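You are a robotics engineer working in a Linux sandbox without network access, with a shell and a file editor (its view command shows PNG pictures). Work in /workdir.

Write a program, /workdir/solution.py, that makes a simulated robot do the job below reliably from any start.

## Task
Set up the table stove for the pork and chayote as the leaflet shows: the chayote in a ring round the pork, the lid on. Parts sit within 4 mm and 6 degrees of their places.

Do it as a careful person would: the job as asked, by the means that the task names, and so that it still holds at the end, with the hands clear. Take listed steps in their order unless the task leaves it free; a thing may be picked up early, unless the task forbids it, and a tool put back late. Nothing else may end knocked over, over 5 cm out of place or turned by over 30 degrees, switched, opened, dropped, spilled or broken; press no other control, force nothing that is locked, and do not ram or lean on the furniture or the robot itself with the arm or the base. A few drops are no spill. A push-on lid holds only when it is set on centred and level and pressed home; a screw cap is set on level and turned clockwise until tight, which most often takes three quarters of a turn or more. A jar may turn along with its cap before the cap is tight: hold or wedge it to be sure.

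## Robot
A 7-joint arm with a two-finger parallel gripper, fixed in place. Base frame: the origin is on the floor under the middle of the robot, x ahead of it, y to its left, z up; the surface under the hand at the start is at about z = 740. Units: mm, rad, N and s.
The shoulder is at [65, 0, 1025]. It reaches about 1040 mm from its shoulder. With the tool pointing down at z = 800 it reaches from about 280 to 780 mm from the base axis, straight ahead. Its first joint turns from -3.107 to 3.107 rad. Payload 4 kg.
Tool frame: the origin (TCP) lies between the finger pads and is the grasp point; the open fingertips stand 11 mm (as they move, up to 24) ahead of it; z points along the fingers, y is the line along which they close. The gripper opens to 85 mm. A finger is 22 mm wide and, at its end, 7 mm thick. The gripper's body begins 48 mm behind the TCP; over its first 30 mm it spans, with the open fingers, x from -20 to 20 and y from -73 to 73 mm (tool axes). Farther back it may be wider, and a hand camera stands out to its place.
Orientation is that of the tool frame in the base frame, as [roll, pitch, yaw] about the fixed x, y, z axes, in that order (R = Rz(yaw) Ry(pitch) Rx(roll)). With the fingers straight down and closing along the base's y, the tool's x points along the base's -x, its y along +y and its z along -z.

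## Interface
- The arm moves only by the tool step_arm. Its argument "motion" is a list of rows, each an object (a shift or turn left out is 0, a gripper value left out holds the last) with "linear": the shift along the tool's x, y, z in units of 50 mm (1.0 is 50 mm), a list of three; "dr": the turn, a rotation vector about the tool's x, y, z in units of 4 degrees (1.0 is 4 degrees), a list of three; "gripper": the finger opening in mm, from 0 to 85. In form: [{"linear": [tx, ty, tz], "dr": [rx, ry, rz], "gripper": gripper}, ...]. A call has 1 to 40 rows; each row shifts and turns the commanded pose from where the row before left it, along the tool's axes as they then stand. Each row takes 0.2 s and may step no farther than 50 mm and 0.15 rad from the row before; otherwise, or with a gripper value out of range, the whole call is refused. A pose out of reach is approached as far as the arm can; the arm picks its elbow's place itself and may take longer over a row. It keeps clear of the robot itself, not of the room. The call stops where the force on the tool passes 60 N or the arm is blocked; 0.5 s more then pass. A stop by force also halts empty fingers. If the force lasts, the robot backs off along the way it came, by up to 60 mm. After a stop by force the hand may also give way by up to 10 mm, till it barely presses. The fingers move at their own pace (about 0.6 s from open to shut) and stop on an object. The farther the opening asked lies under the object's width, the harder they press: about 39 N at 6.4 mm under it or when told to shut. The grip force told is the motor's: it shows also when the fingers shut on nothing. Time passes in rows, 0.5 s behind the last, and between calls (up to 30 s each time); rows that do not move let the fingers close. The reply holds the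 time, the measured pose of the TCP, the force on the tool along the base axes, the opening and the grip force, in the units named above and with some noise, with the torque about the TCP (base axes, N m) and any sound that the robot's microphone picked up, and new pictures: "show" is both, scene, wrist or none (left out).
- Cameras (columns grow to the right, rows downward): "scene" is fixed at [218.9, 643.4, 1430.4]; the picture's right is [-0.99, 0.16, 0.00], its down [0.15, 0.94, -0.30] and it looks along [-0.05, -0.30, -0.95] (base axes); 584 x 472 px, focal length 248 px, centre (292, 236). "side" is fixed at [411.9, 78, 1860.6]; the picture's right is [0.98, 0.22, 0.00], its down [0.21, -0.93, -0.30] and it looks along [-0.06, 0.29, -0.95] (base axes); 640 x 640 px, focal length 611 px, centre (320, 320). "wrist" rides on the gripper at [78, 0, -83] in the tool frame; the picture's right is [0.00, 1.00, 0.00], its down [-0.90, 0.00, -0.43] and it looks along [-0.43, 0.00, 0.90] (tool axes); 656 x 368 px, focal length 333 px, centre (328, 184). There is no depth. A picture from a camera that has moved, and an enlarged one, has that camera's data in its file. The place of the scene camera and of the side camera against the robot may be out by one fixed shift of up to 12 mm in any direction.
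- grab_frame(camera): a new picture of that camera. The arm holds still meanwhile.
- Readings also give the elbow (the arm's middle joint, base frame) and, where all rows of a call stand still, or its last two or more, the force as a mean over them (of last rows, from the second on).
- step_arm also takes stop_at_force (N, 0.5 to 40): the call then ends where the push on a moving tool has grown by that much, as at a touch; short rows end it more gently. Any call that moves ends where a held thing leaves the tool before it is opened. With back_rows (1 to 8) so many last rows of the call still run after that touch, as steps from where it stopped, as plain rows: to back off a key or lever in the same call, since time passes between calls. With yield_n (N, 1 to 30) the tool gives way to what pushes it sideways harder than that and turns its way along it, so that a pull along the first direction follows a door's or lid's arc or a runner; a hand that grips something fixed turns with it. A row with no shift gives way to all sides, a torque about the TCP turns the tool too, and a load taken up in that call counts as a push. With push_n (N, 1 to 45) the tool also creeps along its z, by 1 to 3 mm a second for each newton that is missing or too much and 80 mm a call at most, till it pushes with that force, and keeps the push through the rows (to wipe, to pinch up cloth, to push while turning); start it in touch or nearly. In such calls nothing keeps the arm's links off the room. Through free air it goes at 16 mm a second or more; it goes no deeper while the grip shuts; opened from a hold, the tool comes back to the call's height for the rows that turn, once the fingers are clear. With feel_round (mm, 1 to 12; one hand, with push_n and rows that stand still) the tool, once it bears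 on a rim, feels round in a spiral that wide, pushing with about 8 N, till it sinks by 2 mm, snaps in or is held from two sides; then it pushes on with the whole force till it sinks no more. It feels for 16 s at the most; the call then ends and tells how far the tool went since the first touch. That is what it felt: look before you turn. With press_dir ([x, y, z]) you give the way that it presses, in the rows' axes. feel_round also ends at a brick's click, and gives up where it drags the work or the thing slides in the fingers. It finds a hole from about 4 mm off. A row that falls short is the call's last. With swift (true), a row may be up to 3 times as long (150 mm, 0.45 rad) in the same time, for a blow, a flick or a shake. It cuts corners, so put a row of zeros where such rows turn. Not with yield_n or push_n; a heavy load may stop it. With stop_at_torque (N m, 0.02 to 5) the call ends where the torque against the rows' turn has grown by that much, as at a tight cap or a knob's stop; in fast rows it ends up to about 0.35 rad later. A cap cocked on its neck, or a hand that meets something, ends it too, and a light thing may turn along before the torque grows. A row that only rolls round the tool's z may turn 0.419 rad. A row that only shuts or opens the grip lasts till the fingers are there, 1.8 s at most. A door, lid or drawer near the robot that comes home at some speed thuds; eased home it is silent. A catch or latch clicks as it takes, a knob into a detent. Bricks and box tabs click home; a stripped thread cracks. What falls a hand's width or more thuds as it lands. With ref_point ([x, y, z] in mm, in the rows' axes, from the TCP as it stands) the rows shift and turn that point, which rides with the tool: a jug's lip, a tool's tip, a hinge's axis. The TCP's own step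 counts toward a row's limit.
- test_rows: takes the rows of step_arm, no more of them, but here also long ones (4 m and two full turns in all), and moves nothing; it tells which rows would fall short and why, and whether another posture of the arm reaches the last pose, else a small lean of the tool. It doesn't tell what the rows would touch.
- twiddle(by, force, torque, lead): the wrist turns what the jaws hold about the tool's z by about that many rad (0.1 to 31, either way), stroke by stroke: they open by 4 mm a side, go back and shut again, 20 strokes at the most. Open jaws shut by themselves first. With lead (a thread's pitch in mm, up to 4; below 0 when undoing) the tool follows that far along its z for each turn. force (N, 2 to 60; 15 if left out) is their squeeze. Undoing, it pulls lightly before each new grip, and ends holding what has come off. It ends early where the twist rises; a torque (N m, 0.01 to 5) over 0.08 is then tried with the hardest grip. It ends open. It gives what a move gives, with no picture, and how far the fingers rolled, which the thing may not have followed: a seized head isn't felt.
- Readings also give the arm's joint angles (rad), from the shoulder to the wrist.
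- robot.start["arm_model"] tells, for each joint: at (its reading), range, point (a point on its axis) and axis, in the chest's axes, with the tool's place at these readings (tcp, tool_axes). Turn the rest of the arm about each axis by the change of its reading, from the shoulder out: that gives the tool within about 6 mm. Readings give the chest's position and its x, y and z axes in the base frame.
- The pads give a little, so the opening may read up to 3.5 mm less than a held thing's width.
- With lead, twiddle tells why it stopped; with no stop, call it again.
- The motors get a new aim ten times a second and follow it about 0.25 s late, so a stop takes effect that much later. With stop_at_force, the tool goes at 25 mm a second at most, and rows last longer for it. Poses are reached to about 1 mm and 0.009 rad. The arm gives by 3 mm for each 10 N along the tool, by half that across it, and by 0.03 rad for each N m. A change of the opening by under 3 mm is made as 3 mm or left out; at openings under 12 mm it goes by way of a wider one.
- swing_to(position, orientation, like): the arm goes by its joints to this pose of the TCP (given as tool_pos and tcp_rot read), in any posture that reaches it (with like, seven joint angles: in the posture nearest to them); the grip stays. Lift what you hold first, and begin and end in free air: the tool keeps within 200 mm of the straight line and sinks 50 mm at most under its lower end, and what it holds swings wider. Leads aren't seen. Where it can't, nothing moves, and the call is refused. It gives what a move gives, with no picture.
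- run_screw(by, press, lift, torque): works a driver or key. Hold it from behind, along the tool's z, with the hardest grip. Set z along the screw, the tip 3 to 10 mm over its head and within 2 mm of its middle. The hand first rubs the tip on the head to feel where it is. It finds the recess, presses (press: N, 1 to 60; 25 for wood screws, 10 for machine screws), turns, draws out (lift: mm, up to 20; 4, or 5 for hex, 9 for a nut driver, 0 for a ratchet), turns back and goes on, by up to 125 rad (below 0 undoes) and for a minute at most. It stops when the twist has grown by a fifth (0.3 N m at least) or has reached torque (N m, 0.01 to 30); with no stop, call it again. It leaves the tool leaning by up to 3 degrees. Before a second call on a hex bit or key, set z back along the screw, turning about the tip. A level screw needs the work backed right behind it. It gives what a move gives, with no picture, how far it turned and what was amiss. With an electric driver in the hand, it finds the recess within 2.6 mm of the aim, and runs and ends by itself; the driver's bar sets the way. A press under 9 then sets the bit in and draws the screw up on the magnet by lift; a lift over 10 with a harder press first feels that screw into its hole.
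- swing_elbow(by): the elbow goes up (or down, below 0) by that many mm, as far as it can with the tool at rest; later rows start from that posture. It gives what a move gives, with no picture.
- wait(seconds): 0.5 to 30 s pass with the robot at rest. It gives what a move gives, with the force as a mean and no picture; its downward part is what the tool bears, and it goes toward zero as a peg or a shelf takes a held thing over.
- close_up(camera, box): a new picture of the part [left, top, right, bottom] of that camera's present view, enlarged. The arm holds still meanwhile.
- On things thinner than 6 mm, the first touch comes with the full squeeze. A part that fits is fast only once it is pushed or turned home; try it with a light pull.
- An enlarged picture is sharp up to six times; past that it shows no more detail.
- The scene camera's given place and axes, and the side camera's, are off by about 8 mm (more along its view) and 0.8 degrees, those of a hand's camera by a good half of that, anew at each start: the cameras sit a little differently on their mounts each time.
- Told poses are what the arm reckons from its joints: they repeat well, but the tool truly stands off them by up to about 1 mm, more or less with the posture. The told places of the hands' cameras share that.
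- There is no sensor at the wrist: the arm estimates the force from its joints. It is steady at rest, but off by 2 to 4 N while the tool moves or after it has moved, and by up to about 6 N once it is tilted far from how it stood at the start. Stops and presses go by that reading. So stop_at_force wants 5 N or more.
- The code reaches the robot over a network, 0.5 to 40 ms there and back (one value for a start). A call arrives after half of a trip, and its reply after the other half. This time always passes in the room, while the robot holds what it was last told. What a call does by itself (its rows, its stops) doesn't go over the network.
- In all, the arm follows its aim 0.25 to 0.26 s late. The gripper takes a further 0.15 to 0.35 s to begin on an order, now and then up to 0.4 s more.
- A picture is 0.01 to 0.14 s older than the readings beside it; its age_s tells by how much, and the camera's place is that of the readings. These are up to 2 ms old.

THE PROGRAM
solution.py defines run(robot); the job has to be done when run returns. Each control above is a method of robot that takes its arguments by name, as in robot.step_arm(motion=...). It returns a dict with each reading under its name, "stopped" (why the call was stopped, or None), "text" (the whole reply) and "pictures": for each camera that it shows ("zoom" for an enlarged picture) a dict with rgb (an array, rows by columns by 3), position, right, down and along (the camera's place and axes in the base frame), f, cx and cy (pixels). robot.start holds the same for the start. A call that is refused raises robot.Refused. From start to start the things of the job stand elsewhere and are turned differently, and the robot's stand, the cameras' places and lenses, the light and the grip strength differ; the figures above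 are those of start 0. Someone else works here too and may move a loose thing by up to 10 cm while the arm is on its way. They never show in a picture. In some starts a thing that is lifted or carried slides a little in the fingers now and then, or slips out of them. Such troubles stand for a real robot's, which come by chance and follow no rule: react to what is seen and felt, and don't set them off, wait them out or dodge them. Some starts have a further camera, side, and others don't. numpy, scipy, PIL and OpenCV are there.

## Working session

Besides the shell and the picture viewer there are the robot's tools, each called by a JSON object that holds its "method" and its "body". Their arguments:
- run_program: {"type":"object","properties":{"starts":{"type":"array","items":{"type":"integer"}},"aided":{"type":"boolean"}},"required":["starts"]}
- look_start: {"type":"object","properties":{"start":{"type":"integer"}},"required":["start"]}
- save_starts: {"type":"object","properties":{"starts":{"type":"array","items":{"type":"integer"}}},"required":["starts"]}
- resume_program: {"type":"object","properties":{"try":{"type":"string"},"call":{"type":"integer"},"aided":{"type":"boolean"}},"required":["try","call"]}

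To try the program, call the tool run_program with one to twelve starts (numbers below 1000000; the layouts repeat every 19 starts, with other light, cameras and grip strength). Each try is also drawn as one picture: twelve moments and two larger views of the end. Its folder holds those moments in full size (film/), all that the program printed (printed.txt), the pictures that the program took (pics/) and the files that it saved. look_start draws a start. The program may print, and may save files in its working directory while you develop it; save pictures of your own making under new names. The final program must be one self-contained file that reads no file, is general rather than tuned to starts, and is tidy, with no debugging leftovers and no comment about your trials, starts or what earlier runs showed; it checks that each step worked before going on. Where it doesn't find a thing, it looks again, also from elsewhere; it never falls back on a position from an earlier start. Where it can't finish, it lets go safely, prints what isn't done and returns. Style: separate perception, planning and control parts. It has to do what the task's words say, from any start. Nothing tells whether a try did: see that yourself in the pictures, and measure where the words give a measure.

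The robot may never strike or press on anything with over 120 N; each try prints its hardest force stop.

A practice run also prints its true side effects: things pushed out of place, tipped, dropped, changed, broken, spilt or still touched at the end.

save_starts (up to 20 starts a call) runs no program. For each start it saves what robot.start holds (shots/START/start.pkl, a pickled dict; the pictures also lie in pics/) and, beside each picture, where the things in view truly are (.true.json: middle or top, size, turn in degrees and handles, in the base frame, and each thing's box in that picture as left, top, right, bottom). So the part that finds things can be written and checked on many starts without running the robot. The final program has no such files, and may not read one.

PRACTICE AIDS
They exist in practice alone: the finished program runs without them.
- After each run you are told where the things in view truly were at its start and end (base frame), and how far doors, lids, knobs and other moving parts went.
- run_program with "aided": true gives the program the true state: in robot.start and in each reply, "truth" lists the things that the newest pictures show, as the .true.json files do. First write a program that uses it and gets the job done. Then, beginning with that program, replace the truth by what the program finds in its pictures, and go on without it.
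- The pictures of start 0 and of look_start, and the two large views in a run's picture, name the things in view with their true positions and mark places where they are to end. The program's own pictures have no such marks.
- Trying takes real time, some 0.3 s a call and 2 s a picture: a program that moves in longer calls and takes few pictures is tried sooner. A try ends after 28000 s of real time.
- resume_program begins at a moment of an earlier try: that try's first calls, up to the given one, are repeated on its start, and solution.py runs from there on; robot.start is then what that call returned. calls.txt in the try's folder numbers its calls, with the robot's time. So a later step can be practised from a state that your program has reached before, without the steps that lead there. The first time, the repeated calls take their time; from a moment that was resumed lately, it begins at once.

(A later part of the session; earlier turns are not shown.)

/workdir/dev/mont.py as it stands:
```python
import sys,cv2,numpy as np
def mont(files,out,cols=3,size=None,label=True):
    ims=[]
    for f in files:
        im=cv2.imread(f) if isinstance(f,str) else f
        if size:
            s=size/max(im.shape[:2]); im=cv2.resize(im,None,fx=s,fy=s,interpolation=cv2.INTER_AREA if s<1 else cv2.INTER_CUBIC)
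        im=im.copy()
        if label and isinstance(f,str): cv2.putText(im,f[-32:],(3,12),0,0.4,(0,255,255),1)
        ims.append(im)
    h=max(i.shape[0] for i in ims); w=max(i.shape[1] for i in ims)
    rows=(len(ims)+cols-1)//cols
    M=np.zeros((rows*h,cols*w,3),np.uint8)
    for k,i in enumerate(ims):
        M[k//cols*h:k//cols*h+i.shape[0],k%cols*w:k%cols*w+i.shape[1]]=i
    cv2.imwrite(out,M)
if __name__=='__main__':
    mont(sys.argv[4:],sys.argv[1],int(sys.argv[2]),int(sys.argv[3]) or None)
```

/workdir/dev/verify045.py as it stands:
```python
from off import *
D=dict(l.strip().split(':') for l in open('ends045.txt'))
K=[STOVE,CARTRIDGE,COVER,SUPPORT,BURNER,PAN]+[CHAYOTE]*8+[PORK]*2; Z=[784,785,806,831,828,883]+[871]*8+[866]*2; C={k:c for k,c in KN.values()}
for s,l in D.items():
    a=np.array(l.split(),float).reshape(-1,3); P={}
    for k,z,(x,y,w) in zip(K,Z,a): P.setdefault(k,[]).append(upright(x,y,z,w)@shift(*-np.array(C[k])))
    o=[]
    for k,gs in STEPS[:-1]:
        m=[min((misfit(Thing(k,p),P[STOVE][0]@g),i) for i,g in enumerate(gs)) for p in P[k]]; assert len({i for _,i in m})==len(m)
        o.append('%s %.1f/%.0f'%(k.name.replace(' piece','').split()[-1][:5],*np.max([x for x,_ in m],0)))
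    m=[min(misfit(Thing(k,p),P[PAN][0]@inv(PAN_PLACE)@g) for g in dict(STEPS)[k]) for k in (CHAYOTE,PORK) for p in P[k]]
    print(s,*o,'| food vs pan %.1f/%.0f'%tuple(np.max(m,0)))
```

{"method": "run_program", "body": {"starts": [164,165,166,167,168,169,170,171,172,173,174,175], "aided": false}}

```text
start 164: the program ran to its end; ended at 1372 s after 641 calls; force stops 0; side effects: none; picture: runs/046_start164/film.png
truly, at the start (base frame, mm): table stove middle [393.0, 471.0, 784.0], turned -46.0 degrees; gas cartridge middle [66.0, 508.0, 783.0], turned -46.0 degrees; cartridge cover middle [629.0, -44.0, 780.0], turned 112.0 degrees; stove pan support middle [443.0, 139.0, 771.0], turned -45.0 degrees; brass burner head middle [810.0, 214.0, 758.0], turned -123.0 degrees; small deep pan middle [49.0, 697.0, 781.0], turned -46.0 degrees; raw chayote piece middle [167.0, 420.0, 764.0], turned 50.0 degrees; raw chayote piece middle [127.0, 370.0, 764.0], turned 58.0 degrees; raw chayote piece middle [205.0, 388.0, 764.0], turned 42.0 degrees; raw chayote piece middle [164.0, 339.0, 764.0], turned 50.0 degrees; raw chayote piece middle [242.0, 357.0, 764.0], turned 58.0 degrees; raw chayote piece middle [202.0, 308.0, 764.0], turned 42.0 degrees; raw chayote piece middle [339.0, 310.0, 764.0], turned 147.0 degrees; raw chayote piece middle [239.0, 277.0, 764.0], turned 58.0 degrees; pork collar piece middle [314.0, 210.0, 759.0], turned -82.0 degrees; pork collar piece middle [277.0, 245.0, 759.0], turned 51.0 degrees
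truly, at the end (base frame, mm): table stove middle [393.0, 471.0, 784.0], turned -46.0 degrees; gas cartridge middle [464.0, 405.0, 785.0], turned -46.0 degrees; cartridge cover middle [464.0, 408.0, 806.0], turned -46.0 degrees; stove pan support middle [364.0, 511.0, 831.0], turned 44.0 degrees; brass burner head middle [364.0, 511.0, 828.0], turned -95.0 degrees; small deep pan middle [298.0, 520.0, 883.0], turned -96.0 degrees; raw chayote piece middle [318.0, 561.0, 871.0], turned -138.0 degrees; raw chayote piece middle [366.0, 579.0, 871.0], turned 177.0 degrees; raw chayote piece middle [296.0, 513.0, 871.0], turned -92.0 degrees; raw chayote piece middle [431.0, 510.0, 871.0], turned 87.0 degrees; raw chayote piece middle [315.0, 464.0, 871.0], turned -46.0 degrees; raw chayote piece middle [412.0, 464.0, 871.0], turned 42.0 degrees; raw chayote piece middle [412.0, 559.0, 871.0], turned 132.0 degrees; raw chayote piece middle [363.0, 444.0, 871.0], turned -3.0 degrees; pork collar piece middle [339.0, 520.0, 866.0], turned -107.0 degrees; pork collar piece middle [385.0, 531.0, 866.0], turned 133.0 degrees
The stove is set up; each part was measured in its place.

start 165: the program ran to its end; ended at 1525 s after 673 calls; force stops 0; side effects: none; picture: runs/046_start165/film.png
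truly, at the start (base frame, mm): table stove middle [324.0, 534.0, 784.0], turned -44.0 degrees; gas cartridge middle [-21.0, 581.0, 783.0], turned -50.0 degrees; cartridge cover middle [573.0, 34.0, 779.0], turned 140.0 degrees; stove pan support middle [368.0, 168.0, 771.0], turned 120.0 degrees; brass burner head middle [732.0, 230.0, 758.0], turned -41.0 degrees; small deep pan middle [-28.0, 770.0, 781.0], turned -50.0 degrees; raw chayote piece middle [114.0, 520.0, 764.0], turned 30.0 degrees; raw chayote piece middle [60.0, 452.0, 764.0], turned 53.0 degrees; raw chayote piece middle [140.0, 463.0, 764.0], turned 37.0 degrees; raw chayote piece middle [94.0, 418.0, 764.0], turned 45.0 degrees; raw chayote piece middle [174.0, 429.0, 764.0], turned 53.0 degrees; raw chayote piece middle [129.0, 383.0, 764.0], turned 37.0 degrees; raw chayote piece middle [209.0, 394.0, 764.0], turned 45.0 degrees; raw chayote piece middle [163.0, 349.0, 764.0], turned 53.0 degrees; pork collar piece middle [294.0, 328.0, 759.0], turned 20.0 degrees; pork collar piece middle [198.0, 314.0, 759.0], turned 45.0 degrees
truly, at the end (base frame, mm): table stove middle [324.0, 534.0, 784.0], turned -44.0 degrees; gas cartridge middle [397.0, 472.0, 785.0], turned -44.0 degrees; cartridge cover middle [396.0, 474.0, 806.0], turned -44.0 degrees; stove pan support middle [293.0, 574.0, 831.0], turned -134.0 degrees; brass burner head middle [293.0, 574.0, 828.0], turned -10.0 degrees; small deep pan middle [226.0, 578.0, 883.0], turned -94.0 degrees; raw chayote piece middle [247.0, 526.0, 871.0], turned -45.0 degrees; raw chayote piece middle [340.0, 622.0, 871.0], turned 134.0 degrees; raw chayote piece middle [244.0, 620.0, 871.0], turned -135.0 degrees; raw chayote piece middle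 [293.0, 640.0, 871.0], turned 179.0 degrees; raw chayote piece middle [226.0, 573.0, 871.0], turned -92.0 degrees; raw chayote piece middle [360.0, 575.0, 871.0], turned 88.0 degrees; raw chayote piece middle [294.0, 506.0, 871.0], turned -1.0 degrees; raw chayote piece middle [342.0, 527.0, 871.0], turned 44.0 degrees; pork collar piece middle [267.0, 580.0, 866.0], turned -105.0 degrees; pork collar piece middle [313.0, 594.0, 866.0], turned 136.0 degrees
The stove is set up; each part was measured in its place.

start 166: the program ran to its end; ended at 1362 s after 650 calls; force stops 0; side effects: none; picture: runs/046_start166/film.png
truly, at the start (base frame, mm): table stove middle [420.0, 590.0, 784.0], turned -45.0 degrees; gas cartridge middle [113.0, 614.0, 783.0], turned -43.0 degrees; cartridge cover middle [595.0, 76.0, 780.0], turned -157.0 degrees; stove pan support middle [478.0, 245.0, 771.0], turned -45.0 degrees; brass burner head middle [747.0, 255.0, 758.0], turned 42.0 degrees; small deep pan middle [85.0, 802.0, 781.0], turned -43.0 degrees; raw chayote piece middle [211.0, 533.0, 764.0], turned 45.0 degrees; raw chayote piece middle [166.0, 488.0, 764.0], turned 53.0 degrees; raw chayote piece middle [246.0, 499.0, 764.0], turned 37.0 degrees; raw chayote piece middle [200.0, 453.0, 764.0], turned 45.0 degrees; raw chayote piece middle [280.0, 464.0, 764.0], turned 53.0 degrees; raw chayote piece middle [254.0, 406.0, 764.0], turned -38.0 degrees; raw chayote piece middle [315.0, 429.0, 764.0], turned 45.0 degrees; raw chayote piece middle [346.0, 263.0, 759.0], turned 48.0 degrees; pork collar piece middle [349.0, 394.0, 759.0], turned 37.0 degrees; pork collar piece middle [268.0, 327.0, 755.0], turned 43.0 degrees
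truly, at the end (base frame, mm): table stove middle [420.0, 590.0, 784.0], turned -45.0 degrees; gas cartridge middle [493.0, 527.0, 785.0], turned -45.0 degrees; cartridge cover middle [492.0, 529.0, 806.0], turned -45.0 degrees; stove pan support middle [390.0, 631.0, 831.0], turned 45.0 degrees; brass burner head middle [390.0, 630.0, 828.0], turned 87.0 degrees; small deep pan middle [323.0, 635.0, 883.0], turned -95.0 degrees; raw chayote piece middle [341.0, 677.0, 871.0], turned -137.0 degrees; raw chayote piece middle [437.0, 678.0, 871.0], turned 132.0 degrees; raw chayote piece middle [322.0, 629.0, 871.0], turned -89.0 degrees; raw chayote piece middle [457.0, 630.0, 871.0], turned 88.0 degrees; raw chayote piece middle [392.0, 562.0, 871.0], turned 0.0 degrees; raw chayote piece middle [389.0, 696.0, 871.0], turned 178.0 degrees; raw chayote piece middle [439.0, 582.0, 871.0], turned 47.0 degrees; raw chayote piece middle [343.0, 581.0, 871.0], turned -45.0 degrees; pork collar piece middle [409.0, 649.0, 866.0], turned 134.0 degrees; pork collar piece middle [397.0, 603.0, 866.0], turned 15.0 degrees
The stove is set up; each part was measured in its place.

start 167: the program ran to its end; ended at 1490 s after 752 calls; force stops 0; side effects: none; picture: runs/046_start167/film.png
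truly, at the start (base frame, mm): table stove middle [553.0, 51.0, 784.0], turned -92.0 degrees; gas cartridge middle [350.0, 312.0, 783.0], turned -92.0 degrees; cartridge cover middle [336.0, -451.0, 780.0], turned 29.0 degrees; stove pan support middle [361.0, -215.0, 771.0], turned -90.0 degrees; brass burner head middle [480.0, -428.0, 758.0], turned 172.0 degrees; small deep pan middle [584.0, 469.0, 781.0], turned 173.0 degrees; raw chayote piece middle [376.0, 178.0, 764.0], turned 0.0 degrees; raw chayote piece middle [312.0, 178.0, 764.0], turned 8.0 degrees; raw chayote piece middle [376.0, 129.0, 764.0], turned -8.0 degrees; raw chayote piece middle [246.0, -93.0, 753.0], turned -94.0 degrees; raw chayote piece middle [376.0, 80.0, 764.0], turned 8.0 degrees; raw chayote piece middle [304.0, 104.0, 764.0], turned 112.0 degrees; raw chayote piece middle [376.0, 31.0, 764.0], turned 0.0 degrees; raw chayote piece middle [265.0, 35.0, 759.0], turned -83.0 degrees; pork collar piece middle [376.0, -18.0, 759.0], turned -8.0 degrees; pork collar piece middle [312.0, -18.0, 759.0], turned 0.0 degrees
truly, at the end (base frame, mm): table stove middle [553.0, 51.0, 784.0], turned -92.0 degrees; gas cartridge middle [557.0, -47.0, 785.0], turned -92.0 degrees; cartridge cover middle [558.0, -43.0, 806.0], turned -92.0 degrees; stove pan support middle [562.0, 100.0, 831.0], turned -2.0 degrees; brass burner head middle [563.0, 100.0, 828.0], turned -145.0 degrees; small deep pan middle [521.0, 154.0, 883.0], turned -142.0 degrees; raw chayote piece middle [564.0, 168.0, 871.0], turned 176.0 degrees; raw chayote piece middle [611.0, 147.0, 871.0], turned 131.0 degrees; raw chayote piece middle [560.0, 33.0, 871.0], turned -1.0 degrees; raw chayote piece middle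 [495.0, 103.0, 871.0], turned -94.0 degrees; raw chayote piece middle [516.0, 150.0, 871.0], turned -137.0 degrees; raw chayote piece middle [609.0, 53.0, 871.0], turned 41.0 degrees; raw chayote piece middle [631.0, 99.0, 871.0], turned 87.0 degrees; raw chayote piece middle [513.0, 53.0, 871.0], turned -50.0 degrees; pork collar piece middle [590.0, 100.0, 866.0], turned 87.0 degrees; pork collar piece middle [548.0, 78.0, 866.0], turned -32.0 degrees
The stove is set up; each part was measured in its place.

start 168: the program ran to its end; ended at 1371 s after 624 calls; force stops 0; side effects: none; picture: runs/046_start168/film.png
truly, at the start (base frame, mm): table stove middle [571.0, 250.0, 784.0], turned -90.0 degrees; gas cartridge middle [358.0, 524.0, 783.0], turned -91.0 degrees; cartridge cover middle [399.0, -245.0, 782.0], turned -92.0 degrees; stove pan support middle [291.0, -29.0, 771.0], turned -96.0 degrees; brass burner head middle [564.0, -245.0, 758.0], turned -10.0 degrees; small deep pan middle [637.0, 640.0, 781.0], turned 79.0 degrees; raw chayote piece middle [381.0, 374.0, 764.0], turned 3.0 degrees; raw chayote piece middle [318.0, 381.0, 764.0], turned -161.0 degrees; raw chayote piece middle [384.0, 325.0, 764.0], turned -5.0 degrees; raw chayote piece middle [320.0, 322.0, 764.0], turned 3.0 degrees; raw chayote piece middle [386.0, 276.0, 764.0], turned 11.0 degrees; raw chayote piece middle [322.0, 273.0, 764.0], turned -5.0 degrees; raw chayote piece middle [389.0, 228.0, 764.0], turned 3.0 degrees; raw chayote piece middle [333.0, 183.0, 764.0], turned -85.0 degrees; pork collar piece middle [391.0, 178.0, 759.0], turned -5.0 degrees; pork collar piece middle [310.0, 124.0, 759.0], turned 61.0 degrees
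truly, at the end (base frame, mm): table stove middle [571.0, 250.0, 784.0], turned -90.0 degrees; gas cartridge middle [579.0, 155.0, 785.0], turned -90.0 degrees; cartridge cover middle [580.0, 157.0, 806.0], turned -90.0 degrees; stove pan support middle [579.0, 301.0, 831.0], turned 90.0 degrees; brass burner head middle [578.0, 300.0, 828.0], turned 29.0 degrees; small deep pan middle [534.0, 351.0, 883.0], turned -140.0 degrees; raw chayote piece middle [531.0, 347.0, 871.0], turned -137.0 degrees; raw chayote piece middle [625.0, 349.0, 871.0], turned 133.0 degrees; raw chayote piece middle [532.0, 252.0, 871.0], turned -47.0 degrees; raw chayote piece middle [578.0, 367.0, 871.0], turned 179.0 degrees; raw chayote piece middle [512.0, 300.0, 871.0], turned -90.0 degrees; raw chayote piece middle [578.0, 232.0, 871.0], turned -2.0 degrees; raw chayote piece middle [647.0, 300.0, 871.0], turned 90.0 degrees; raw chayote piece middle [627.0, 254.0, 871.0], turned 44.0 degrees; pork collar piece middle [606.0, 300.0, 866.0], turned 89.0 degrees; pork collar piece middle [565.0, 324.0, 866.0], turned -150.0 degrees
The stove is set up; each part was measured in its place.

start 169: the program ran to its end; ended at 1374 s after 655 calls; force stops 0; side effects: none; picture: runs/046_start169/film.png
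truly, at the start (base frame, mm): table stove middle [567.0, 95.0, 784.0], turned -90.0 degrees; gas cartridge middle [344.0, 366.0, 783.0], turned -93.0 degrees; cartridge cover middle [380.0, -377.0, 782.0], turned -89.0 degrees; stove pan support middle [360.0, -230.0, 771.0], turned -180.0 degrees; brass burner head middle [613.0, -414.0, 757.0], turned -161.0 degrees; small deep pan middle [468.0, 510.0, 781.0], turned -93.0 degrees; raw chayote piece middle [376.0, 228.0, 764.0], turned 0.0 degrees; raw chayote piece middle [311.0, 241.0, 764.0], turned 145.0 degrees; raw chayote piece middle [376.0, 179.0, 764.0], turned -8.0 degrees; raw chayote piece middle [312.0, 179.0, 764.0], turned 0.0 degrees; raw chayote piece middle [376.0, 130.0, 764.0], turned 8.0 degrees; raw chayote piece middle [312.0, 130.0, 764.0], turned -8.0 degrees; raw chayote piece middle [376.0, 81.0, 764.0], turned 0.0 degrees; raw chayote piece middle [309.0, 18.0, 764.0], turned -42.0 degrees; pork collar piece middle [376.0, 32.0, 759.0], turned -8.0 degrees; pork collar piece middle [308.0, -44.0, 759.0], turned 90.0 degrees
truly, at the end (base frame, mm): table stove middle [567.0, 95.0, 784.0], turned -90.0 degrees; gas cartridge middle [574.0, -1.0, 785.0], turned -90.0 degrees; cartridge cover middle [573.0, 2.0, 806.0], turned -90.0 degrees; stove pan support middle [574.0, 144.0, 831.0], turned -90.0 degrees; brass burner head middle [574.0, 145.0, 828.0], turned 19.0 degrees; small deep pan middle [531.0, 198.0, 883.0], turned -140.0 degrees; raw chayote piece middle [622.0, 192.0, 871.0], turned 133.0 degrees; raw chayote piece middle [526.0, 192.0, 871.0], turned -137.0 degrees; raw chayote piece middle [575.0, 213.0, 871.0], turned 179.0 degrees; raw chayote piece middle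 [622.0, 98.0, 871.0], turned 45.0 degrees; raw chayote piece middle [526.0, 97.0, 871.0], turned -44.0 degrees; raw chayote piece middle [575.0, 77.0, 871.0], turned -1.0 degrees; raw chayote piece middle [508.0, 145.0, 871.0], turned -92.0 degrees; raw chayote piece middle [642.0, 145.0, 871.0], turned 88.0 degrees; pork collar piece middle [601.0, 145.0, 866.0], turned 90.0 degrees; pork collar piece middle [561.0, 121.0, 866.0], turned -30.0 degrees
The stove is set up; each part was measured in its place.

start 170: the program ran to its end; ended at 1482 s after 668 calls; force stops 0; side effects: none; picture: runs/046_start170/film.png
truly, at the start (base frame, mm): table stove middle [354.0, 540.0, 784.0], turned -48.0 degrees; gas cartridge middle [57.0, 592.0, 783.0], turned -46.0 degrees; cartridge cover middle [739.0, 153.0, 779.0], turned -126.0 degrees; stove pan support middle [443.0, 209.0, 771.0], turned -45.0 degrees; brass burner head middle [786.0, 286.0, 758.0], turned 41.0 degrees; small deep pan middle [22.0, 786.0, 781.0], turned -46.0 degrees; raw chayote piece middle [176.0, 498.0, 764.0], turned 45.0 degrees; raw chayote piece middle [88.0, 430.0, 759.0], turned 139.0 degrees; raw chayote piece middle [210.0, 463.0, 764.0], turned 37.0 degrees; raw chayote piece middle [165.0, 418.0, 764.0], turned 45.0 degrees; raw chayote piece middle [245.0, 429.0, 764.0], turned 53.0 degrees; raw chayote piece middle [200.0, 383.0, 764.0], turned 37.0 degrees; raw chayote piece middle [279.0, 394.0, 764.0], turned 45.0 degrees; raw chayote piece middle [219.0, 299.0, 759.0], turned 141.0 degrees; pork collar piece middle [314.0, 359.0, 759.0], turned 37.0 degrees; pork collar piece middle [305.0, 258.0, 759.0], turned -22.0 degrees
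truly, at the end (base frame, mm): table stove middle [354.0, 540.0, 784.0], turned -48.0 degrees; gas cartridge middle [423.0, 474.0, 785.0], turned -48.0 degrees; cartridge cover middle [422.0, 475.0, 806.0], turned -48.0 degrees; stove pan support middle [326.0, 583.0, 831.0], turned 42.0 degrees; brass burner head middle [326.0, 582.0, 828.0], turned 67.0 degrees; small deep pan middle [259.0, 592.0, 883.0], turned -98.0 degrees; raw chayote piece middle [281.0, 632.0, 871.0], turned -139.0 degrees; raw chayote piece middle [259.0, 587.0, 871.0], turned -92.0 degrees; raw chayote piece middle [323.0, 516.0, 871.0], turned -4.0 degrees; raw chayote piece middle [376.0, 629.0, 871.0], turned 131.0 degrees; raw chayote piece middle [371.0, 533.0, 871.0], turned 40.0 degrees; raw chayote piece middle [329.0, 650.0, 871.0], turned 175.0 degrees; raw chayote piece middle [394.0, 579.0, 871.0], turned 88.0 degrees; raw chayote piece middle [276.0, 537.0, 871.0], turned -48.0 degrees; pork collar piece middle [347.0, 602.0, 866.0], turned 131.0 degrees; pork collar piece middle [332.0, 556.0, 866.0], turned 11.0 degrees
The stove is set up; each part was measured in its place.

start 171: the program ran to its end; ended at 1528 s after 691 calls; force stops 0; side effects: none; picture: runs/046_start171/film.png
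truly, at the start (base frame, mm): table stove middle [347.0, 575.0, 784.0], turned -40.0 degrees; gas cartridge middle [48.0, 615.0, 783.0], turned -45.0 degrees; cartridge cover middle [572.0, 73.0, 777.0], turned -29.0 degrees; stove pan support middle [434.0, 199.0, 771.0], turned 28.0 degrees; brass burner head middle [684.0, 215.0, 758.0], turned 13.0 degrees; small deep pan middle [26.0, 804.0, 781.0], turned -45.0 degrees; raw chayote piece middle [149.0, 562.0, 764.0], turned -48.0 degrees; raw chayote piece middle [95.0, 488.0, 764.0], turned 53.0 degrees; raw chayote piece middle [175.0, 499.0, 764.0], turned 37.0 degrees; raw chayote piece middle [130.0, 453.0, 764.0], turned 45.0 degrees; raw chayote piece middle [209.0, 464.0, 764.0], turned 53.0 degrees; raw chayote piece middle [164.0, 419.0, 764.0], turned 37.0 degrees; raw chayote piece middle [244.0, 429.0, 764.0], turned 45.0 degrees; raw chayote piece middle [339.0, 334.0, 762.0], turned -40.0 degrees; pork collar piece middle [276.0, 382.0, 759.0], turned 80.0 degrees; pork collar piece middle [225.0, 333.0, 759.0], turned 152.0 degrees
truly, at the end (base frame, mm): table stove middle [347.0, 575.0, 784.0], turned -40.0 degrees; gas cartridge middle [425.0, 519.0, 785.0], turned -40.0 degrees; cartridge cover middle [424.0, 521.0, 806.0], turned -40.0 degrees; stove pan support middle [314.0, 612.0, 831.0], turned 50.0 degrees; small deep pan middle [246.0, 614.0, 883.0], turned -90.0 degrees; raw chayote piece middle [357.0, 665.0, 871.0], turned 138.0 degrees; raw chayote piece middle [308.0, 680.0, 871.0], turned -177.0 degrees; raw chayote piece middle [320.0, 547.0, 871.0], turned 3.0 degrees; raw chayote piece middle [382.0, 619.0, 871.0], turned 93.0 degrees; raw chayote piece middle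 [270.0, 562.0, 871.0], turned -40.0 degrees; raw chayote piece middle [262.0, 657.0, 871.0], turned -132.0 degrees; raw chayote piece middle [246.0, 608.0, 871.0], turned -86.0 degrees; raw chayote piece middle [365.0, 571.0, 871.0], turned 49.0 degrees; pork collar piece middle [332.0, 635.0, 866.0], turned 140.0 degrees; pork collar piece middle [323.0, 588.0, 866.0], turned 20.0 degrees; pork collar piece middle [287.0, 618.0, 866.0], turned -101.0 degrees
The stove is set up; each part was measured in its place.

start 172: the program ran to its end; ended at 1305 s after 600 calls; force stops 0; side effects: none; picture: runs/046_start172/film.png
truly, at the start (base frame, mm): table stove middle [544.0, 230.0, 784.0], turned -89.0 degrees; gas cartridge middle [352.0, 468.0, 783.0], turned -90.0 degrees; cartridge cover middle [418.0, -306.0, 782.0], turned 101.0 degrees; stove pan support middle [361.0, -65.0, 771.0], turned -90.0 degrees; brass burner head middle [609.0, -289.0, 758.0], turned -19.0 degrees; small deep pan middle [471.0, 616.0, 781.0], turned -90.0 degrees; raw chayote piece middle [376.0, 328.0, 764.0], turned 0.0 degrees; raw chayote piece middle [312.0, 328.0, 764.0], turned 8.0 degrees; raw chayote piece middle [376.0, 279.0, 764.0], turned -8.0 degrees; raw chayote piece middle [312.0, 279.0, 764.0], turned 0.0 degrees; raw chayote piece middle [376.0, 230.0, 764.0], turned 8.0 degrees; raw chayote piece middle [312.0, 230.0, 764.0], turned -8.0 degrees; raw chayote piece middle [376.0, 181.0, 764.0], turned 0.0 degrees; raw chayote piece middle [312.0, 181.0, 764.0], turned 8.0 degrees; pork collar piece middle [307.0, 78.0, 759.0], turned 45.0 degrees; pork collar piece middle [312.0, 132.0, 759.0], turned 0.0 degrees
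truly, at the end (base frame, mm): table stove middle [544.0, 230.0, 784.0], turned -89.0 degrees; gas cartridge middle [552.0, 134.0, 785.0], turned -90.0 degrees; cartridge cover middle [553.0, 136.0, 806.0], turned -89.0 degrees; stove pan support middle [552.0, 280.0, 831.0], turned -90.0 degrees; brass burner head middle [551.0, 279.0, 828.0], turned 12.0 degrees; small deep pan middle [507.0, 331.0, 883.0], turned -140.0 degrees; raw chayote piece middle [503.0, 327.0, 871.0], turned -136.0 degrees; raw chayote piece middle [598.0, 328.0, 871.0], turned 134.0 degrees; raw chayote piece middle [485.0, 278.0, 871.0], turned -91.0 degrees; raw chayote piece middle [600.0, 233.0, 871.0], turned 44.0 degrees; raw chayote piece middle [504.0, 231.0, 871.0], turned -43.0 degrees; raw chayote piece middle [550.0, 346.0, 871.0], turned 179.0 degrees; raw chayote piece middle [620.0, 280.0, 871.0], turned 91.0 degrees; raw chayote piece middle [553.0, 213.0, 871.0], turned 0.0 degrees; pork collar piece middle [537.0, 256.0, 866.0], turned -30.0 degrees; pork collar piece middle [578.0, 280.0, 866.0], turned 90.0 degrees
The stove is set up; each part was measured in its place.

start 173: the program ran to its end; ended at 1462 s after 730 calls; force stops 0; side effects: none; picture: runs/046_start173/film.png
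truly, at the start (base frame, mm): table stove middle [434.0, 568.0, 784.0], turned -42.0 degrees; gas cartridge middle [90.0, 608.0, 783.0], turned -44.0 degrees; cartridge cover middle [709.0, 124.0, 782.0], turned -45.0 degrees; stove pan support middle [434.0, 216.0, 771.0], turned -45.0 degrees; brass burner head middle [809.0, 286.0, 758.0], turned -32.0 degrees; small deep pan middle [66.0, 797.0, 781.0], turned -44.0 degrees; raw chayote piece middle [211.0, 533.0, 764.0], turned 45.0 degrees; raw chayote piece middle [315.0, 276.0, 761.0], turned -16.0 degrees; raw chayote piece middle [246.0, 499.0, 764.0], turned 37.0 degrees; raw chayote piece middle [200.0, 453.0, 764.0], turned 45.0 degrees; raw chayote piece middle [167.0, 498.0, 764.0], turned -34.0 degrees; raw chayote piece middle [235.0, 419.0, 764.0], turned 37.0 degrees; raw chayote piece middle [351.0, 461.0, 760.0], turned -134.0 degrees; raw chayote piece middle [269.0, 384.0, 764.0], turned 53.0 degrees; pork collar piece middle [349.0, 394.0, 759.0], turned 37.0 degrees; pork collar piece middle [304.0, 349.0, 759.0], turned 45.0 degrees
truly, at the end (base frame, mm): table stove middle [434.0, 568.0, 784.0], turned -42.0 degrees; gas cartridge middle [509.0, 508.0, 785.0], turned -42.0 degrees; cartridge cover middle [508.0, 511.0, 806.0], turned -42.0 degrees; stove pan support middle [403.0, 606.0, 831.0], turned 48.0 degrees; brass burner head middle [403.0, 607.0, 828.0], turned 0.0 degrees; small deep pan middle [335.0, 609.0, 883.0], turned -92.0 degrees; raw chayote piece middle [406.0, 540.0, 871.0], turned 2.0 degrees; raw chayote piece middle [357.0, 557.0, 871.0], turned -43.0 degrees; raw chayote piece middle [335.0, 602.0, 871.0], turned -89.0 degrees; raw chayote piece middle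 [470.0, 610.0, 871.0], turned 92.0 degrees; raw chayote piece middle [399.0, 674.0, 871.0], turned 179.0 degrees; raw chayote piece middle [353.0, 652.0, 871.0], turned -134.0 degrees; raw chayote piece middle [448.0, 656.0, 871.0], turned 136.0 degrees; raw chayote piece middle [452.0, 562.0, 871.0], turned 47.0 degrees; pork collar piece middle [410.0, 580.0, 866.0], turned 18.0 degrees; pork collar piece middle [421.0, 627.0, 866.0], turned 139.0 degrees
The stove is set up; each part was measured in its place.

start 174: the program ran to its end; ended at 1325 s after 626 calls; force stops 0; side effects: none; picture: runs/046_start174/film.png
truly, at the start (base frame, mm): table stove middle [568.0, 111.0, 784.0], turned -90.0 degrees; gas cartridge middle [361.0, 369.0, 783.0], turned -86.0 degrees; cartridge cover middle [451.0, -411.0, 779.0], turned -174.0 degrees; stove pan support middle [355.0, -161.0, 771.0], turned -89.0 degrees; brass burner head middle [587.0, -409.0, 756.0], turned 59.0 degrees; small deep pan middle [469.0, 525.0, 781.0], turned -86.0 degrees; raw chayote piece middle [360.0, 232.0, 764.0], turned 1.0 degrees; raw chayote piece middle [296.0, 231.0, 764.0], turned 9.0 degrees; raw chayote piece middle [382.0, 164.0, 764.0], turned 94.0 degrees; raw chayote piece middle [297.0, 182.0, 764.0], turned 2.0 degrees; raw chayote piece middle [370.0, -51.0, 764.0], turned -170.0 degrees; raw chayote piece middle [298.0, 133.0, 764.0], turned -6.0 degrees; raw chayote piece middle [364.0, 86.0, 764.0], turned 2.0 degrees; raw chayote piece middle [300.0, 84.0, 764.0], turned 9.0 degrees; pork collar piece middle [364.0, 37.0, 759.0], turned -7.0 degrees; pork collar piece middle [300.0, 35.0, 759.0], turned 2.0 degrees
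truly, at the end (base frame, mm): table stove middle [568.0, 111.0, 784.0], turned -90.0 degrees; gas cartridge middle [574.0, 16.0, 785.0], turned -90.0 degrees; cartridge cover middle [575.0, 18.0, 806.0], turned -90.0 degrees; stove pan support middle [576.0, 161.0, 831.0], turned 0.0 degrees; brass burner head middle [576.0, 161.0, 828.0], turned 139.0 degrees; small deep pan middle [532.0, 215.0, 883.0], turned -141.0 degrees; raw chayote piece middle [575.0, 230.0, 871.0], turned 179.0 degrees; raw chayote piece middle [623.0, 209.0, 871.0], turned 133.0 degrees; raw chayote piece middle [528.0, 209.0, 871.0], turned -136.0 degrees; raw chayote piece middle [624.0, 114.0, 871.0], turned 43.0 degrees; raw chayote piece middle [644.0, 162.0, 871.0], turned 89.0 degrees; raw chayote piece middle [576.0, 95.0, 871.0], turned -2.0 degrees; raw chayote piece middle [527.0, 114.0, 871.0], turned -46.0 degrees; raw chayote piece middle [509.0, 162.0, 871.0], turned -93.0 degrees; pork collar piece middle [603.0, 162.0, 866.0], turned 89.0 degrees; pork collar piece middle [561.0, 139.0, 866.0], turned -32.0 degrees
The stove is set up; each part was measured in its place.

start 175: the program ran to its end; ended at 1442 s after 663 calls; force stops 0; side effects: none; picture: runs/046_start175/film.png
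truly, at the start (base frame, mm): table stove middle [350.0, 491.0, 784.0], turned -44.0 degrees; gas cartridge middle [161.0, 588.0, 783.0], turned -49.0 degrees; cartridge cover middle [554.0, 52.0, 782.0], turned -45.0 degrees; stove pan support middle [392.0, 141.0, 771.0], turned 78.0 degrees; brass burner head middle [788.0, 213.0, 758.0], turned -85.0 degrees; small deep pan middle [26.0, 733.0, 781.0], turned -45.0 degrees; raw chayote piece middle [140.0, 462.0, 764.0], turned 45.0 degrees; raw chayote piece middle [95.0, 417.0, 764.0], turned 53.0 degrees; raw chayote piece middle [175.0, 428.0, 764.0], turned 37.0 degrees; raw chayote piece middle [130.0, 383.0, 764.0], turned 45.0 degrees; raw chayote piece middle [209.0, 393.0, 764.0], turned 53.0 degrees; raw chayote piece middle [256.0, 226.0, 764.0], turned 102.0 degrees; raw chayote piece middle [244.0, 359.0, 764.0], turned 45.0 degrees; raw chayote piece middle [158.0, 318.0, 764.0], turned -135.0 degrees; pork collar piece middle [278.0, 324.0, 759.0], turned 37.0 degrees; pork collar piece middle [222.0, 302.0, 759.0], turned 157.0 degrees
truly, at the end (base frame, mm): table stove middle [350.0, 491.0, 784.0], turned -44.0 degrees; gas cartridge middle [425.0, 429.0, 785.0], turned -44.0 degrees; cartridge cover middle [423.0, 432.0, 806.0], turned -44.0 degrees; stove pan support middle [320.0, 532.0, 831.0], turned 136.0 degrees; brass burner head middle [319.0, 532.0, 828.0], turned -54.0 degrees; small deep pan middle [252.0, 536.0, 883.0], turned -94.0 degrees; raw chayote piece middle [273.0, 483.0, 871.0], turned -46.0 degrees; raw chayote piece middle [387.0, 533.0, 871.0], turned 90.0 degrees; raw chayote piece middle [253.0, 530.0, 871.0], turned -90.0 degrees; raw chayote piece middle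 [272.0, 578.0, 871.0], turned -136.0 degrees; raw chayote piece middle [322.0, 465.0, 871.0], turned 0.0 degrees; raw chayote piece middle [367.0, 581.0, 871.0], turned 136.0 degrees; raw chayote piece middle [369.0, 485.0, 871.0], turned 47.0 degrees; raw chayote piece middle [318.0, 599.0, 871.0], turned 179.0 degrees; pork collar piece middle [338.0, 551.0, 866.0], turned 135.0 degrees; pork collar piece middle [327.0, 505.0, 866.0], turned 15.0 degrees
The stove is set up; each part was measured in its place.
```

```bash
cd /workdir/dev
cat > ends046.txt <<'EOF'
164:393 471 -46 464 405 -46 464 408 -46 364 511 44 364 511 -95 298 520 -96 318 561 -138 366 579 177 296 513 -92 431 510 87 315 464 -46 412 464 42 412 559 132 363 444 -3 339 520 -107 385 531 133
165:324 534 -44 397 472 -44 396 474 -44 293 574 -134 293 574 -10 226 578 -94 247 526 -45 340 622 134 244 620 -135 293 640 179 226 573 -92 360 575 88 294 506 -1 342 527 44 267 580 -105 313 594 136
166:420 590 -45 493 527 -45 492 529 -45 390 631 45 390 630 87 323 635 -95 341 677 -137 437 678 132 322 629 -89 457 630 88 392 562 0 389 696 178 439 582 47 343 581 -45 409 649 134 397 603 15
167:553 51 -92 557 -47 -92 558 -43 -92 562 100 -2 563 100 -145 521 154 -142 564 168 176 611 147 131 560 33 -1 495 103 -94 516 150 -137 609 53 41 631 99 87 513 53 -50 590 100 87 548 78 -32
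168:571 250 -90 579 155 -90 580 157 -90 579 301 90 578 300 29 534 351 -140 531 347 -137 625 349 133 532 252 -47 578 367 179 512 300 -90 578 232 -2 647 300 90 627 254 44 606 300 89 565 324 -150
169:567 95 -90 574 -1 -90 573 2 -90 574 144 -90 574 145 19 531 198 -140 622 192 133 526 192 -137 575 213 179 622 98 45 526 97 -44 575 77 -1 508 145 -92 642 145 88 601 145 90 561 121 -30
170:354 540 -48 423 474 -48 422 475 -48 326 583 42 326 582 67 259 592 -98 281 632 -139 259 587 -92 323 516 -4 376 629 131 371 533 40 329 650 175 394 579 88 276 537 -48 347 602 131 332 556 11
171:347 575 -40 425 519 -40 424 521 -40 314 612 50 nan nan nan 246 614 -90 357 665 138 308 680 -177 320 547 3 382 619 93 270 562 -40 262 657 -132 246 608 -86 365 571 49 332 635 140 323 588 20 287 618 -101
172:544 230 -89 552 134 -90 553 136 -89 552 280 -90 551 279 12 507 331 -140 503 327 -136 598 328 134 485 278 -91 600 233 44 504 231 -43 550 346 179 620 280 91 553 213 0 537 256 -30 578 280 90
173:434 568 -42 509 508 -42 508 511 -42 403 606 48 403 607 0 335 609 -92 406 540 2 357 557 -43 335 602 -89 470 610 92 399 674 179 353 652 -134 448 656 136 452 562 47 410 580 18 421 627 139
174:568 111 -90 574 16 -90 575 18 -90 576 161 0 576 161 139 532 215 -141 575 230 179 623 209 133 528 209 -136 624 114 43 644 162 89 576 95 -2 527 114 -46 509 162 -93 603 162 89 561 139 -32
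175:350 491 -44 425 429 -44 423 432 -44 320 532 136 319 532 -54 252 536 -94 273 483 -46 387 533 90 253 530 -90 272 578 -136 322 465 0 367 581 136 369 485 47 318 599 179 338 551 135 327 505 15
EOF
sed -e 's/ends045/ends046/' -e 's/\[PORK\]\*2/[PORK]*3/; s/\[866\]\*2/[866]*3/' -e 's/for k,z,(x,y,w) in zip(K,Z,a): P/for k,z,(x,y,w) in [r for r in zip(K,Z,a) if r[2][0]==r[2][0]]: P/' -e 's/for k,gs in STEPS\[:-1\]:/for k,gs in [r for r in STEPS if r[0] in P]:/' verify045.py > verify046.py; python verify046.py
fs=""; for s in $(seq 164 175); do fs="$fs $(ls ../runs/046_start$s/pics/*.png | tail -5 | head -1)"; echo -n "$s:$(ls ../runs/046_start$s/pics/*.png | wc -l)/$(ls ../runs/046_start$s/pics/*wrist.png | wc -l) "; done; python mont.py /tmp/m.png 3 560 $fs
```

```text
164 cartr 1.1/0 cover 1.2/0 suppo 1.1/0 head 1.1/0 pan 2.1/0 chayo 1.9/2 pork 2.3/1 | food vs pan 2.5/2
165 cartr 0.4/0 cover 0.1/0 suppo 0.3/0 head 0.3/0 pan 0.6/0 chayo 1.9/3 pork 1.6/1 | food vs pan 1.6/3
166 cartr 1.1/0 cover 1.0/0 suppo 0.8/0 head 0.5/0 pan 1.4/0 chayo 2.5/3 pork 1.3/1 | food vs pan 1.9/3
167 cartr 2.3/0 cover 1.3/0 suppo 0.8/0 head 1.5/0 pan 0.8/0 chayo 2.1/3 pork 1.3/1 | food vs pan 1.7/3
168 cartr 2.2/0 cover 2.1/0 suppo 1.4/0 head 0.0/0 pan 0.9/0 chayo 2.2/2 pork 1.0/1 | food vs pan 3.1/2
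169 cartr 1.0/0 cover 1.1/0 suppo 1.0/0 head 0.0/0 pan 1.3/0 chayo 1.7/2 pork 0.8/0 | food vs pan 2.2/2
170 cartr 1.4/0 cover 0.3/0 suppo 1.2/0 head 0.3/0 pan 0.8/0 chayo 1.9/2 pork 2.4/1 | food vs pan 1.7/2
171 cartr 1.3/0 cover 1.1/0 suppo 0.9/0 pan 1.5/0 chayo 2.1/2 pork 2.3/1 | food vs pan 1.5/2
172 cartr 0.3/1 cover 0.7/0 suppo 1.9/1 head 1.4/0 pan 0.9/1 chayo 2.7/2 pork 1.1/1 | food vs pan 3.0/2
173 cartr 0.4/0 cover 0.4/0 suppo 1.6/0 head 1.5/0 pan 0.9/0 chayo 1.8/4 pork 1.4/1 | food vs pan 1.3/4
174 cartr 1.0/0 cover 0.5/0 suppo 1.0/0 head 1.0/0 pan 1.6/1 chayo 2.0/3 pork 1.5/2 | food vs pan 2.8/2
175 cartr 1.8/0 cover 1.3/0 suppo 1.7/0 head 1.2/0 pan 0.7/0 chayo 2.7/2 pork 0.9/1 | food vs pan 2.0/2
164:223/40 165:219/37 166:222/37 167:255/43 168:222/40 169:232/41 170:222/42 171:231/37 172:210/37 173:246/43 174:220/38 175:223/41 
```

View /tmp/m.png

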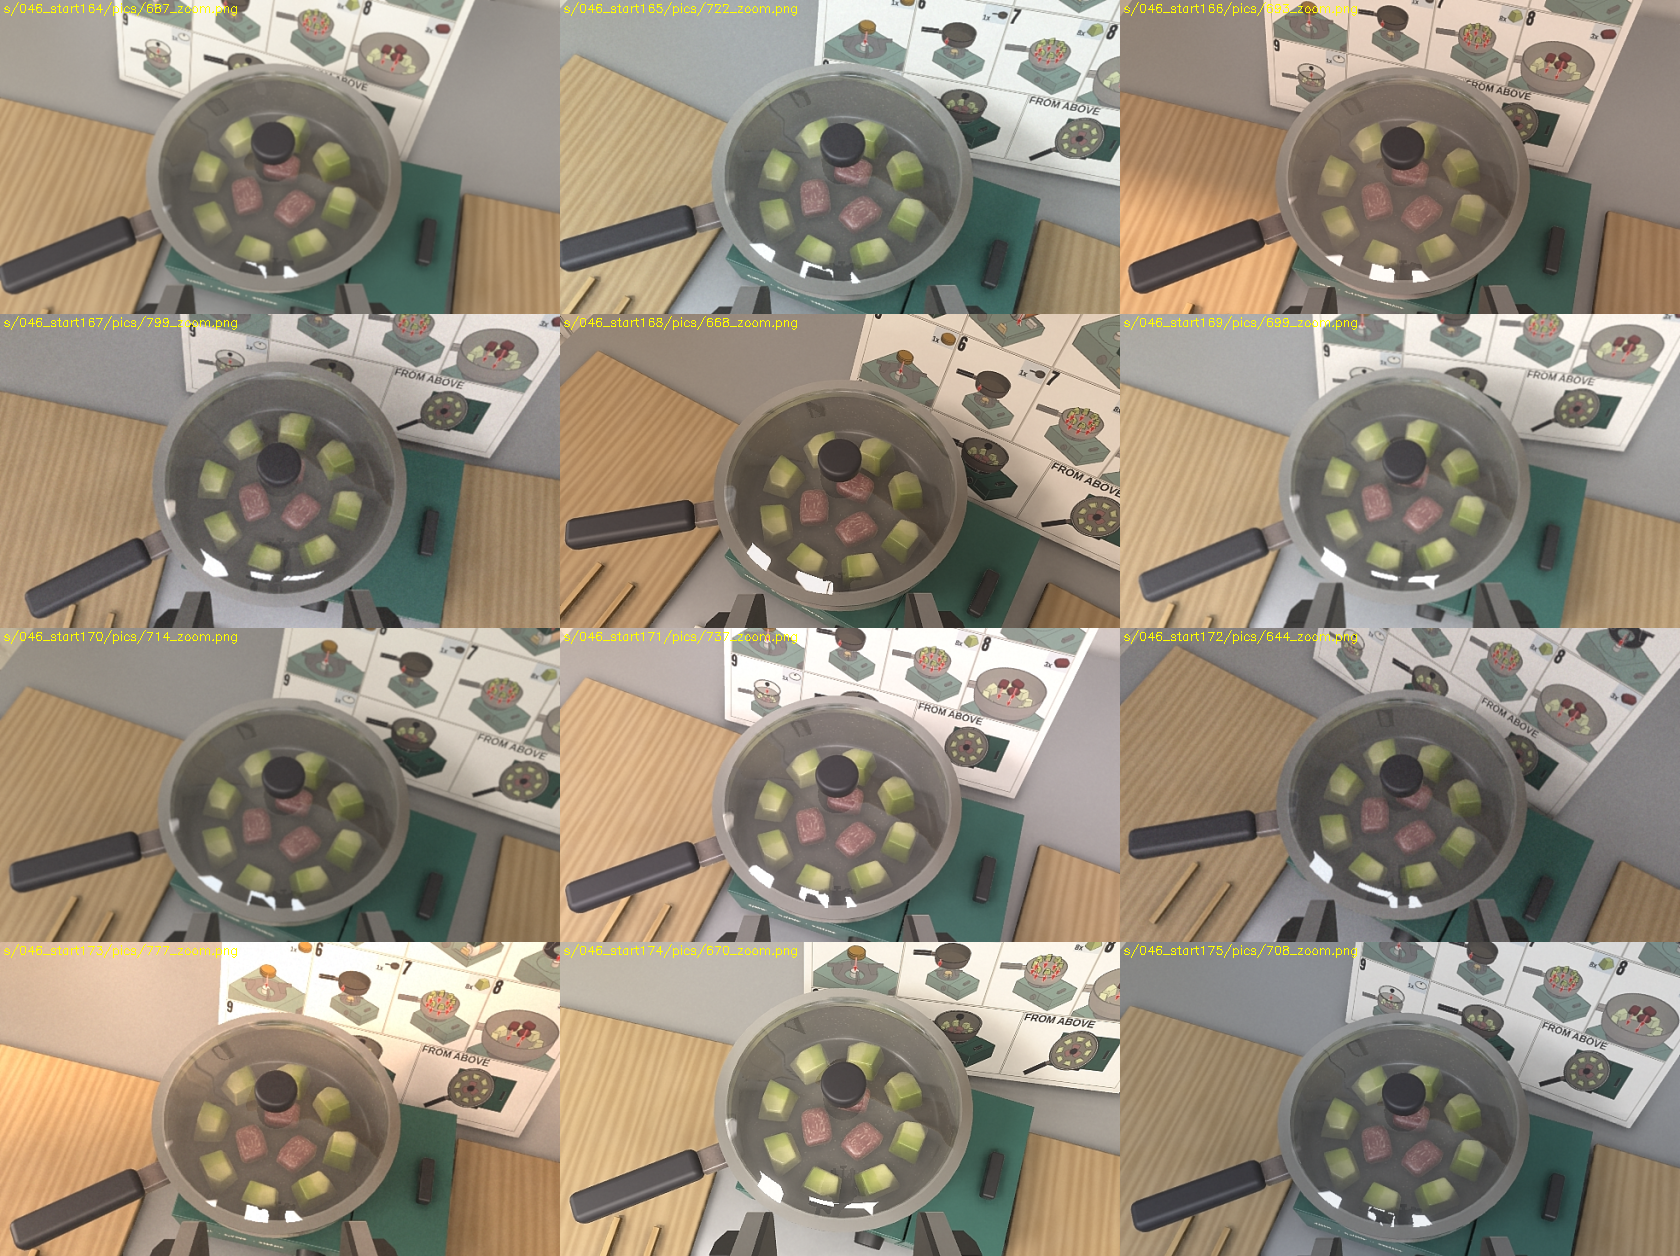

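```bash
cd /workdir; cmp dev/final_046.py solution.py && echo same; ls; ls dev | head -100; cat dev/tl.py; cat dev/strip.py
```

```text
same
dev
pics
runs
shots
solution.py
start0
above.png
b1.py
b2.py
base.py
bias.py
bias2.pkl
bias2.py
build.py
c1.py
c2.py
c3.py
c4.py
calls.py
chain.py
cont.py
core.py
cov.py
d1.py
d2.py
d3.py
d4.py
d5.py
d6.py
d7.py
drop.py
e1.py
e10.py
e11.py
e12.py
e13.py
e14.py
e15.py
e16.py
e17.py
e18.py
e19.py
e2.py
e3.py
e4.py
e5.py
e6.py
e7.py
e8.py
e9.py
ed.py
ends045.txt
ends046.txt
fa.py
fb.py
fg.py
fg2.py
final_021.py
final_023.py
final_043.py
final_045.py
final_046.py
food.npz
food2.npz
forget.py
jo.py
jv.py
leaf.png
leafr.png
lib.py
logwrap.py
m1.py
m2.py
m3.py
measure.py
mkcont.py
mont.py
mv.py
mv2.py
off.py
p1.py
p2.py
p3.py
probe.py
prof.py
rep.py
rep.sh
searches.pkl
seg.sh
shove.py
sol.py
sol_019.py
src
src_019
src_021
src_023
src_039
src_040
src_041
src_043
src_044
src_045
src_046
stitch.py
stop2.py
"""tl.py RUN: call durations between pictures"""
import glob,sys
d='/workdir/runs/'+sys.argv[1]
calls=[l.split() for l in open(d+'/calls.txt')]
fs=iter([f.split('/')[-1] for f in sorted(glob.glob(d+'/pics/*.json')) if not f.split('/')[-1].startswith('000')])
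t=0; seg=[]
for c in calls:
    if c[3] in('close_up','grab_frame'):
        f=next(fs)
        if len(seg)>2: print('%s%s@%s[%s]'%(f[:3],f[4],c[0],' '.join(seg)),end=' ')
        seg=[]
    else: seg.append('%.0f'%(float(c[1])-t)+('S' if c[3]=='swing_to' else ''))
    t=float(c[1])
import glob,cv2,numpy as np,sys
rows=[]
for a in sys.argv[2:]:
    s,lo,hi=a.split(':'); d=sorted(glob.glob(f'/workdir/runs/{s}' if '_' in s else f'/workdir/runs/*_start{s}'))[-1]; ims=[]
    for f in sorted(glob.glob(d+'/pics/*.png')):
        n=f.split('/')[-1]
        if int(lo)<=int(n[:3])<=int(hi):
            im=cv2.resize(cv2.imread(f),(328,184),interpolation=cv2.INTER_AREA); cv2.putText(im,s[-3:]+' '+n[:5],(3,15),0,0.55,(0,0,255),2); ims.append(im)
    ims+=[np.zeros_like(ims[0])]*(-len(ims)%6)
    rows+=[np.hstack(ims[i:i+6]) for i in range(0,len(ims),6)]
cv2.imwrite(sys.argv[1],np.vstack(rows))
```

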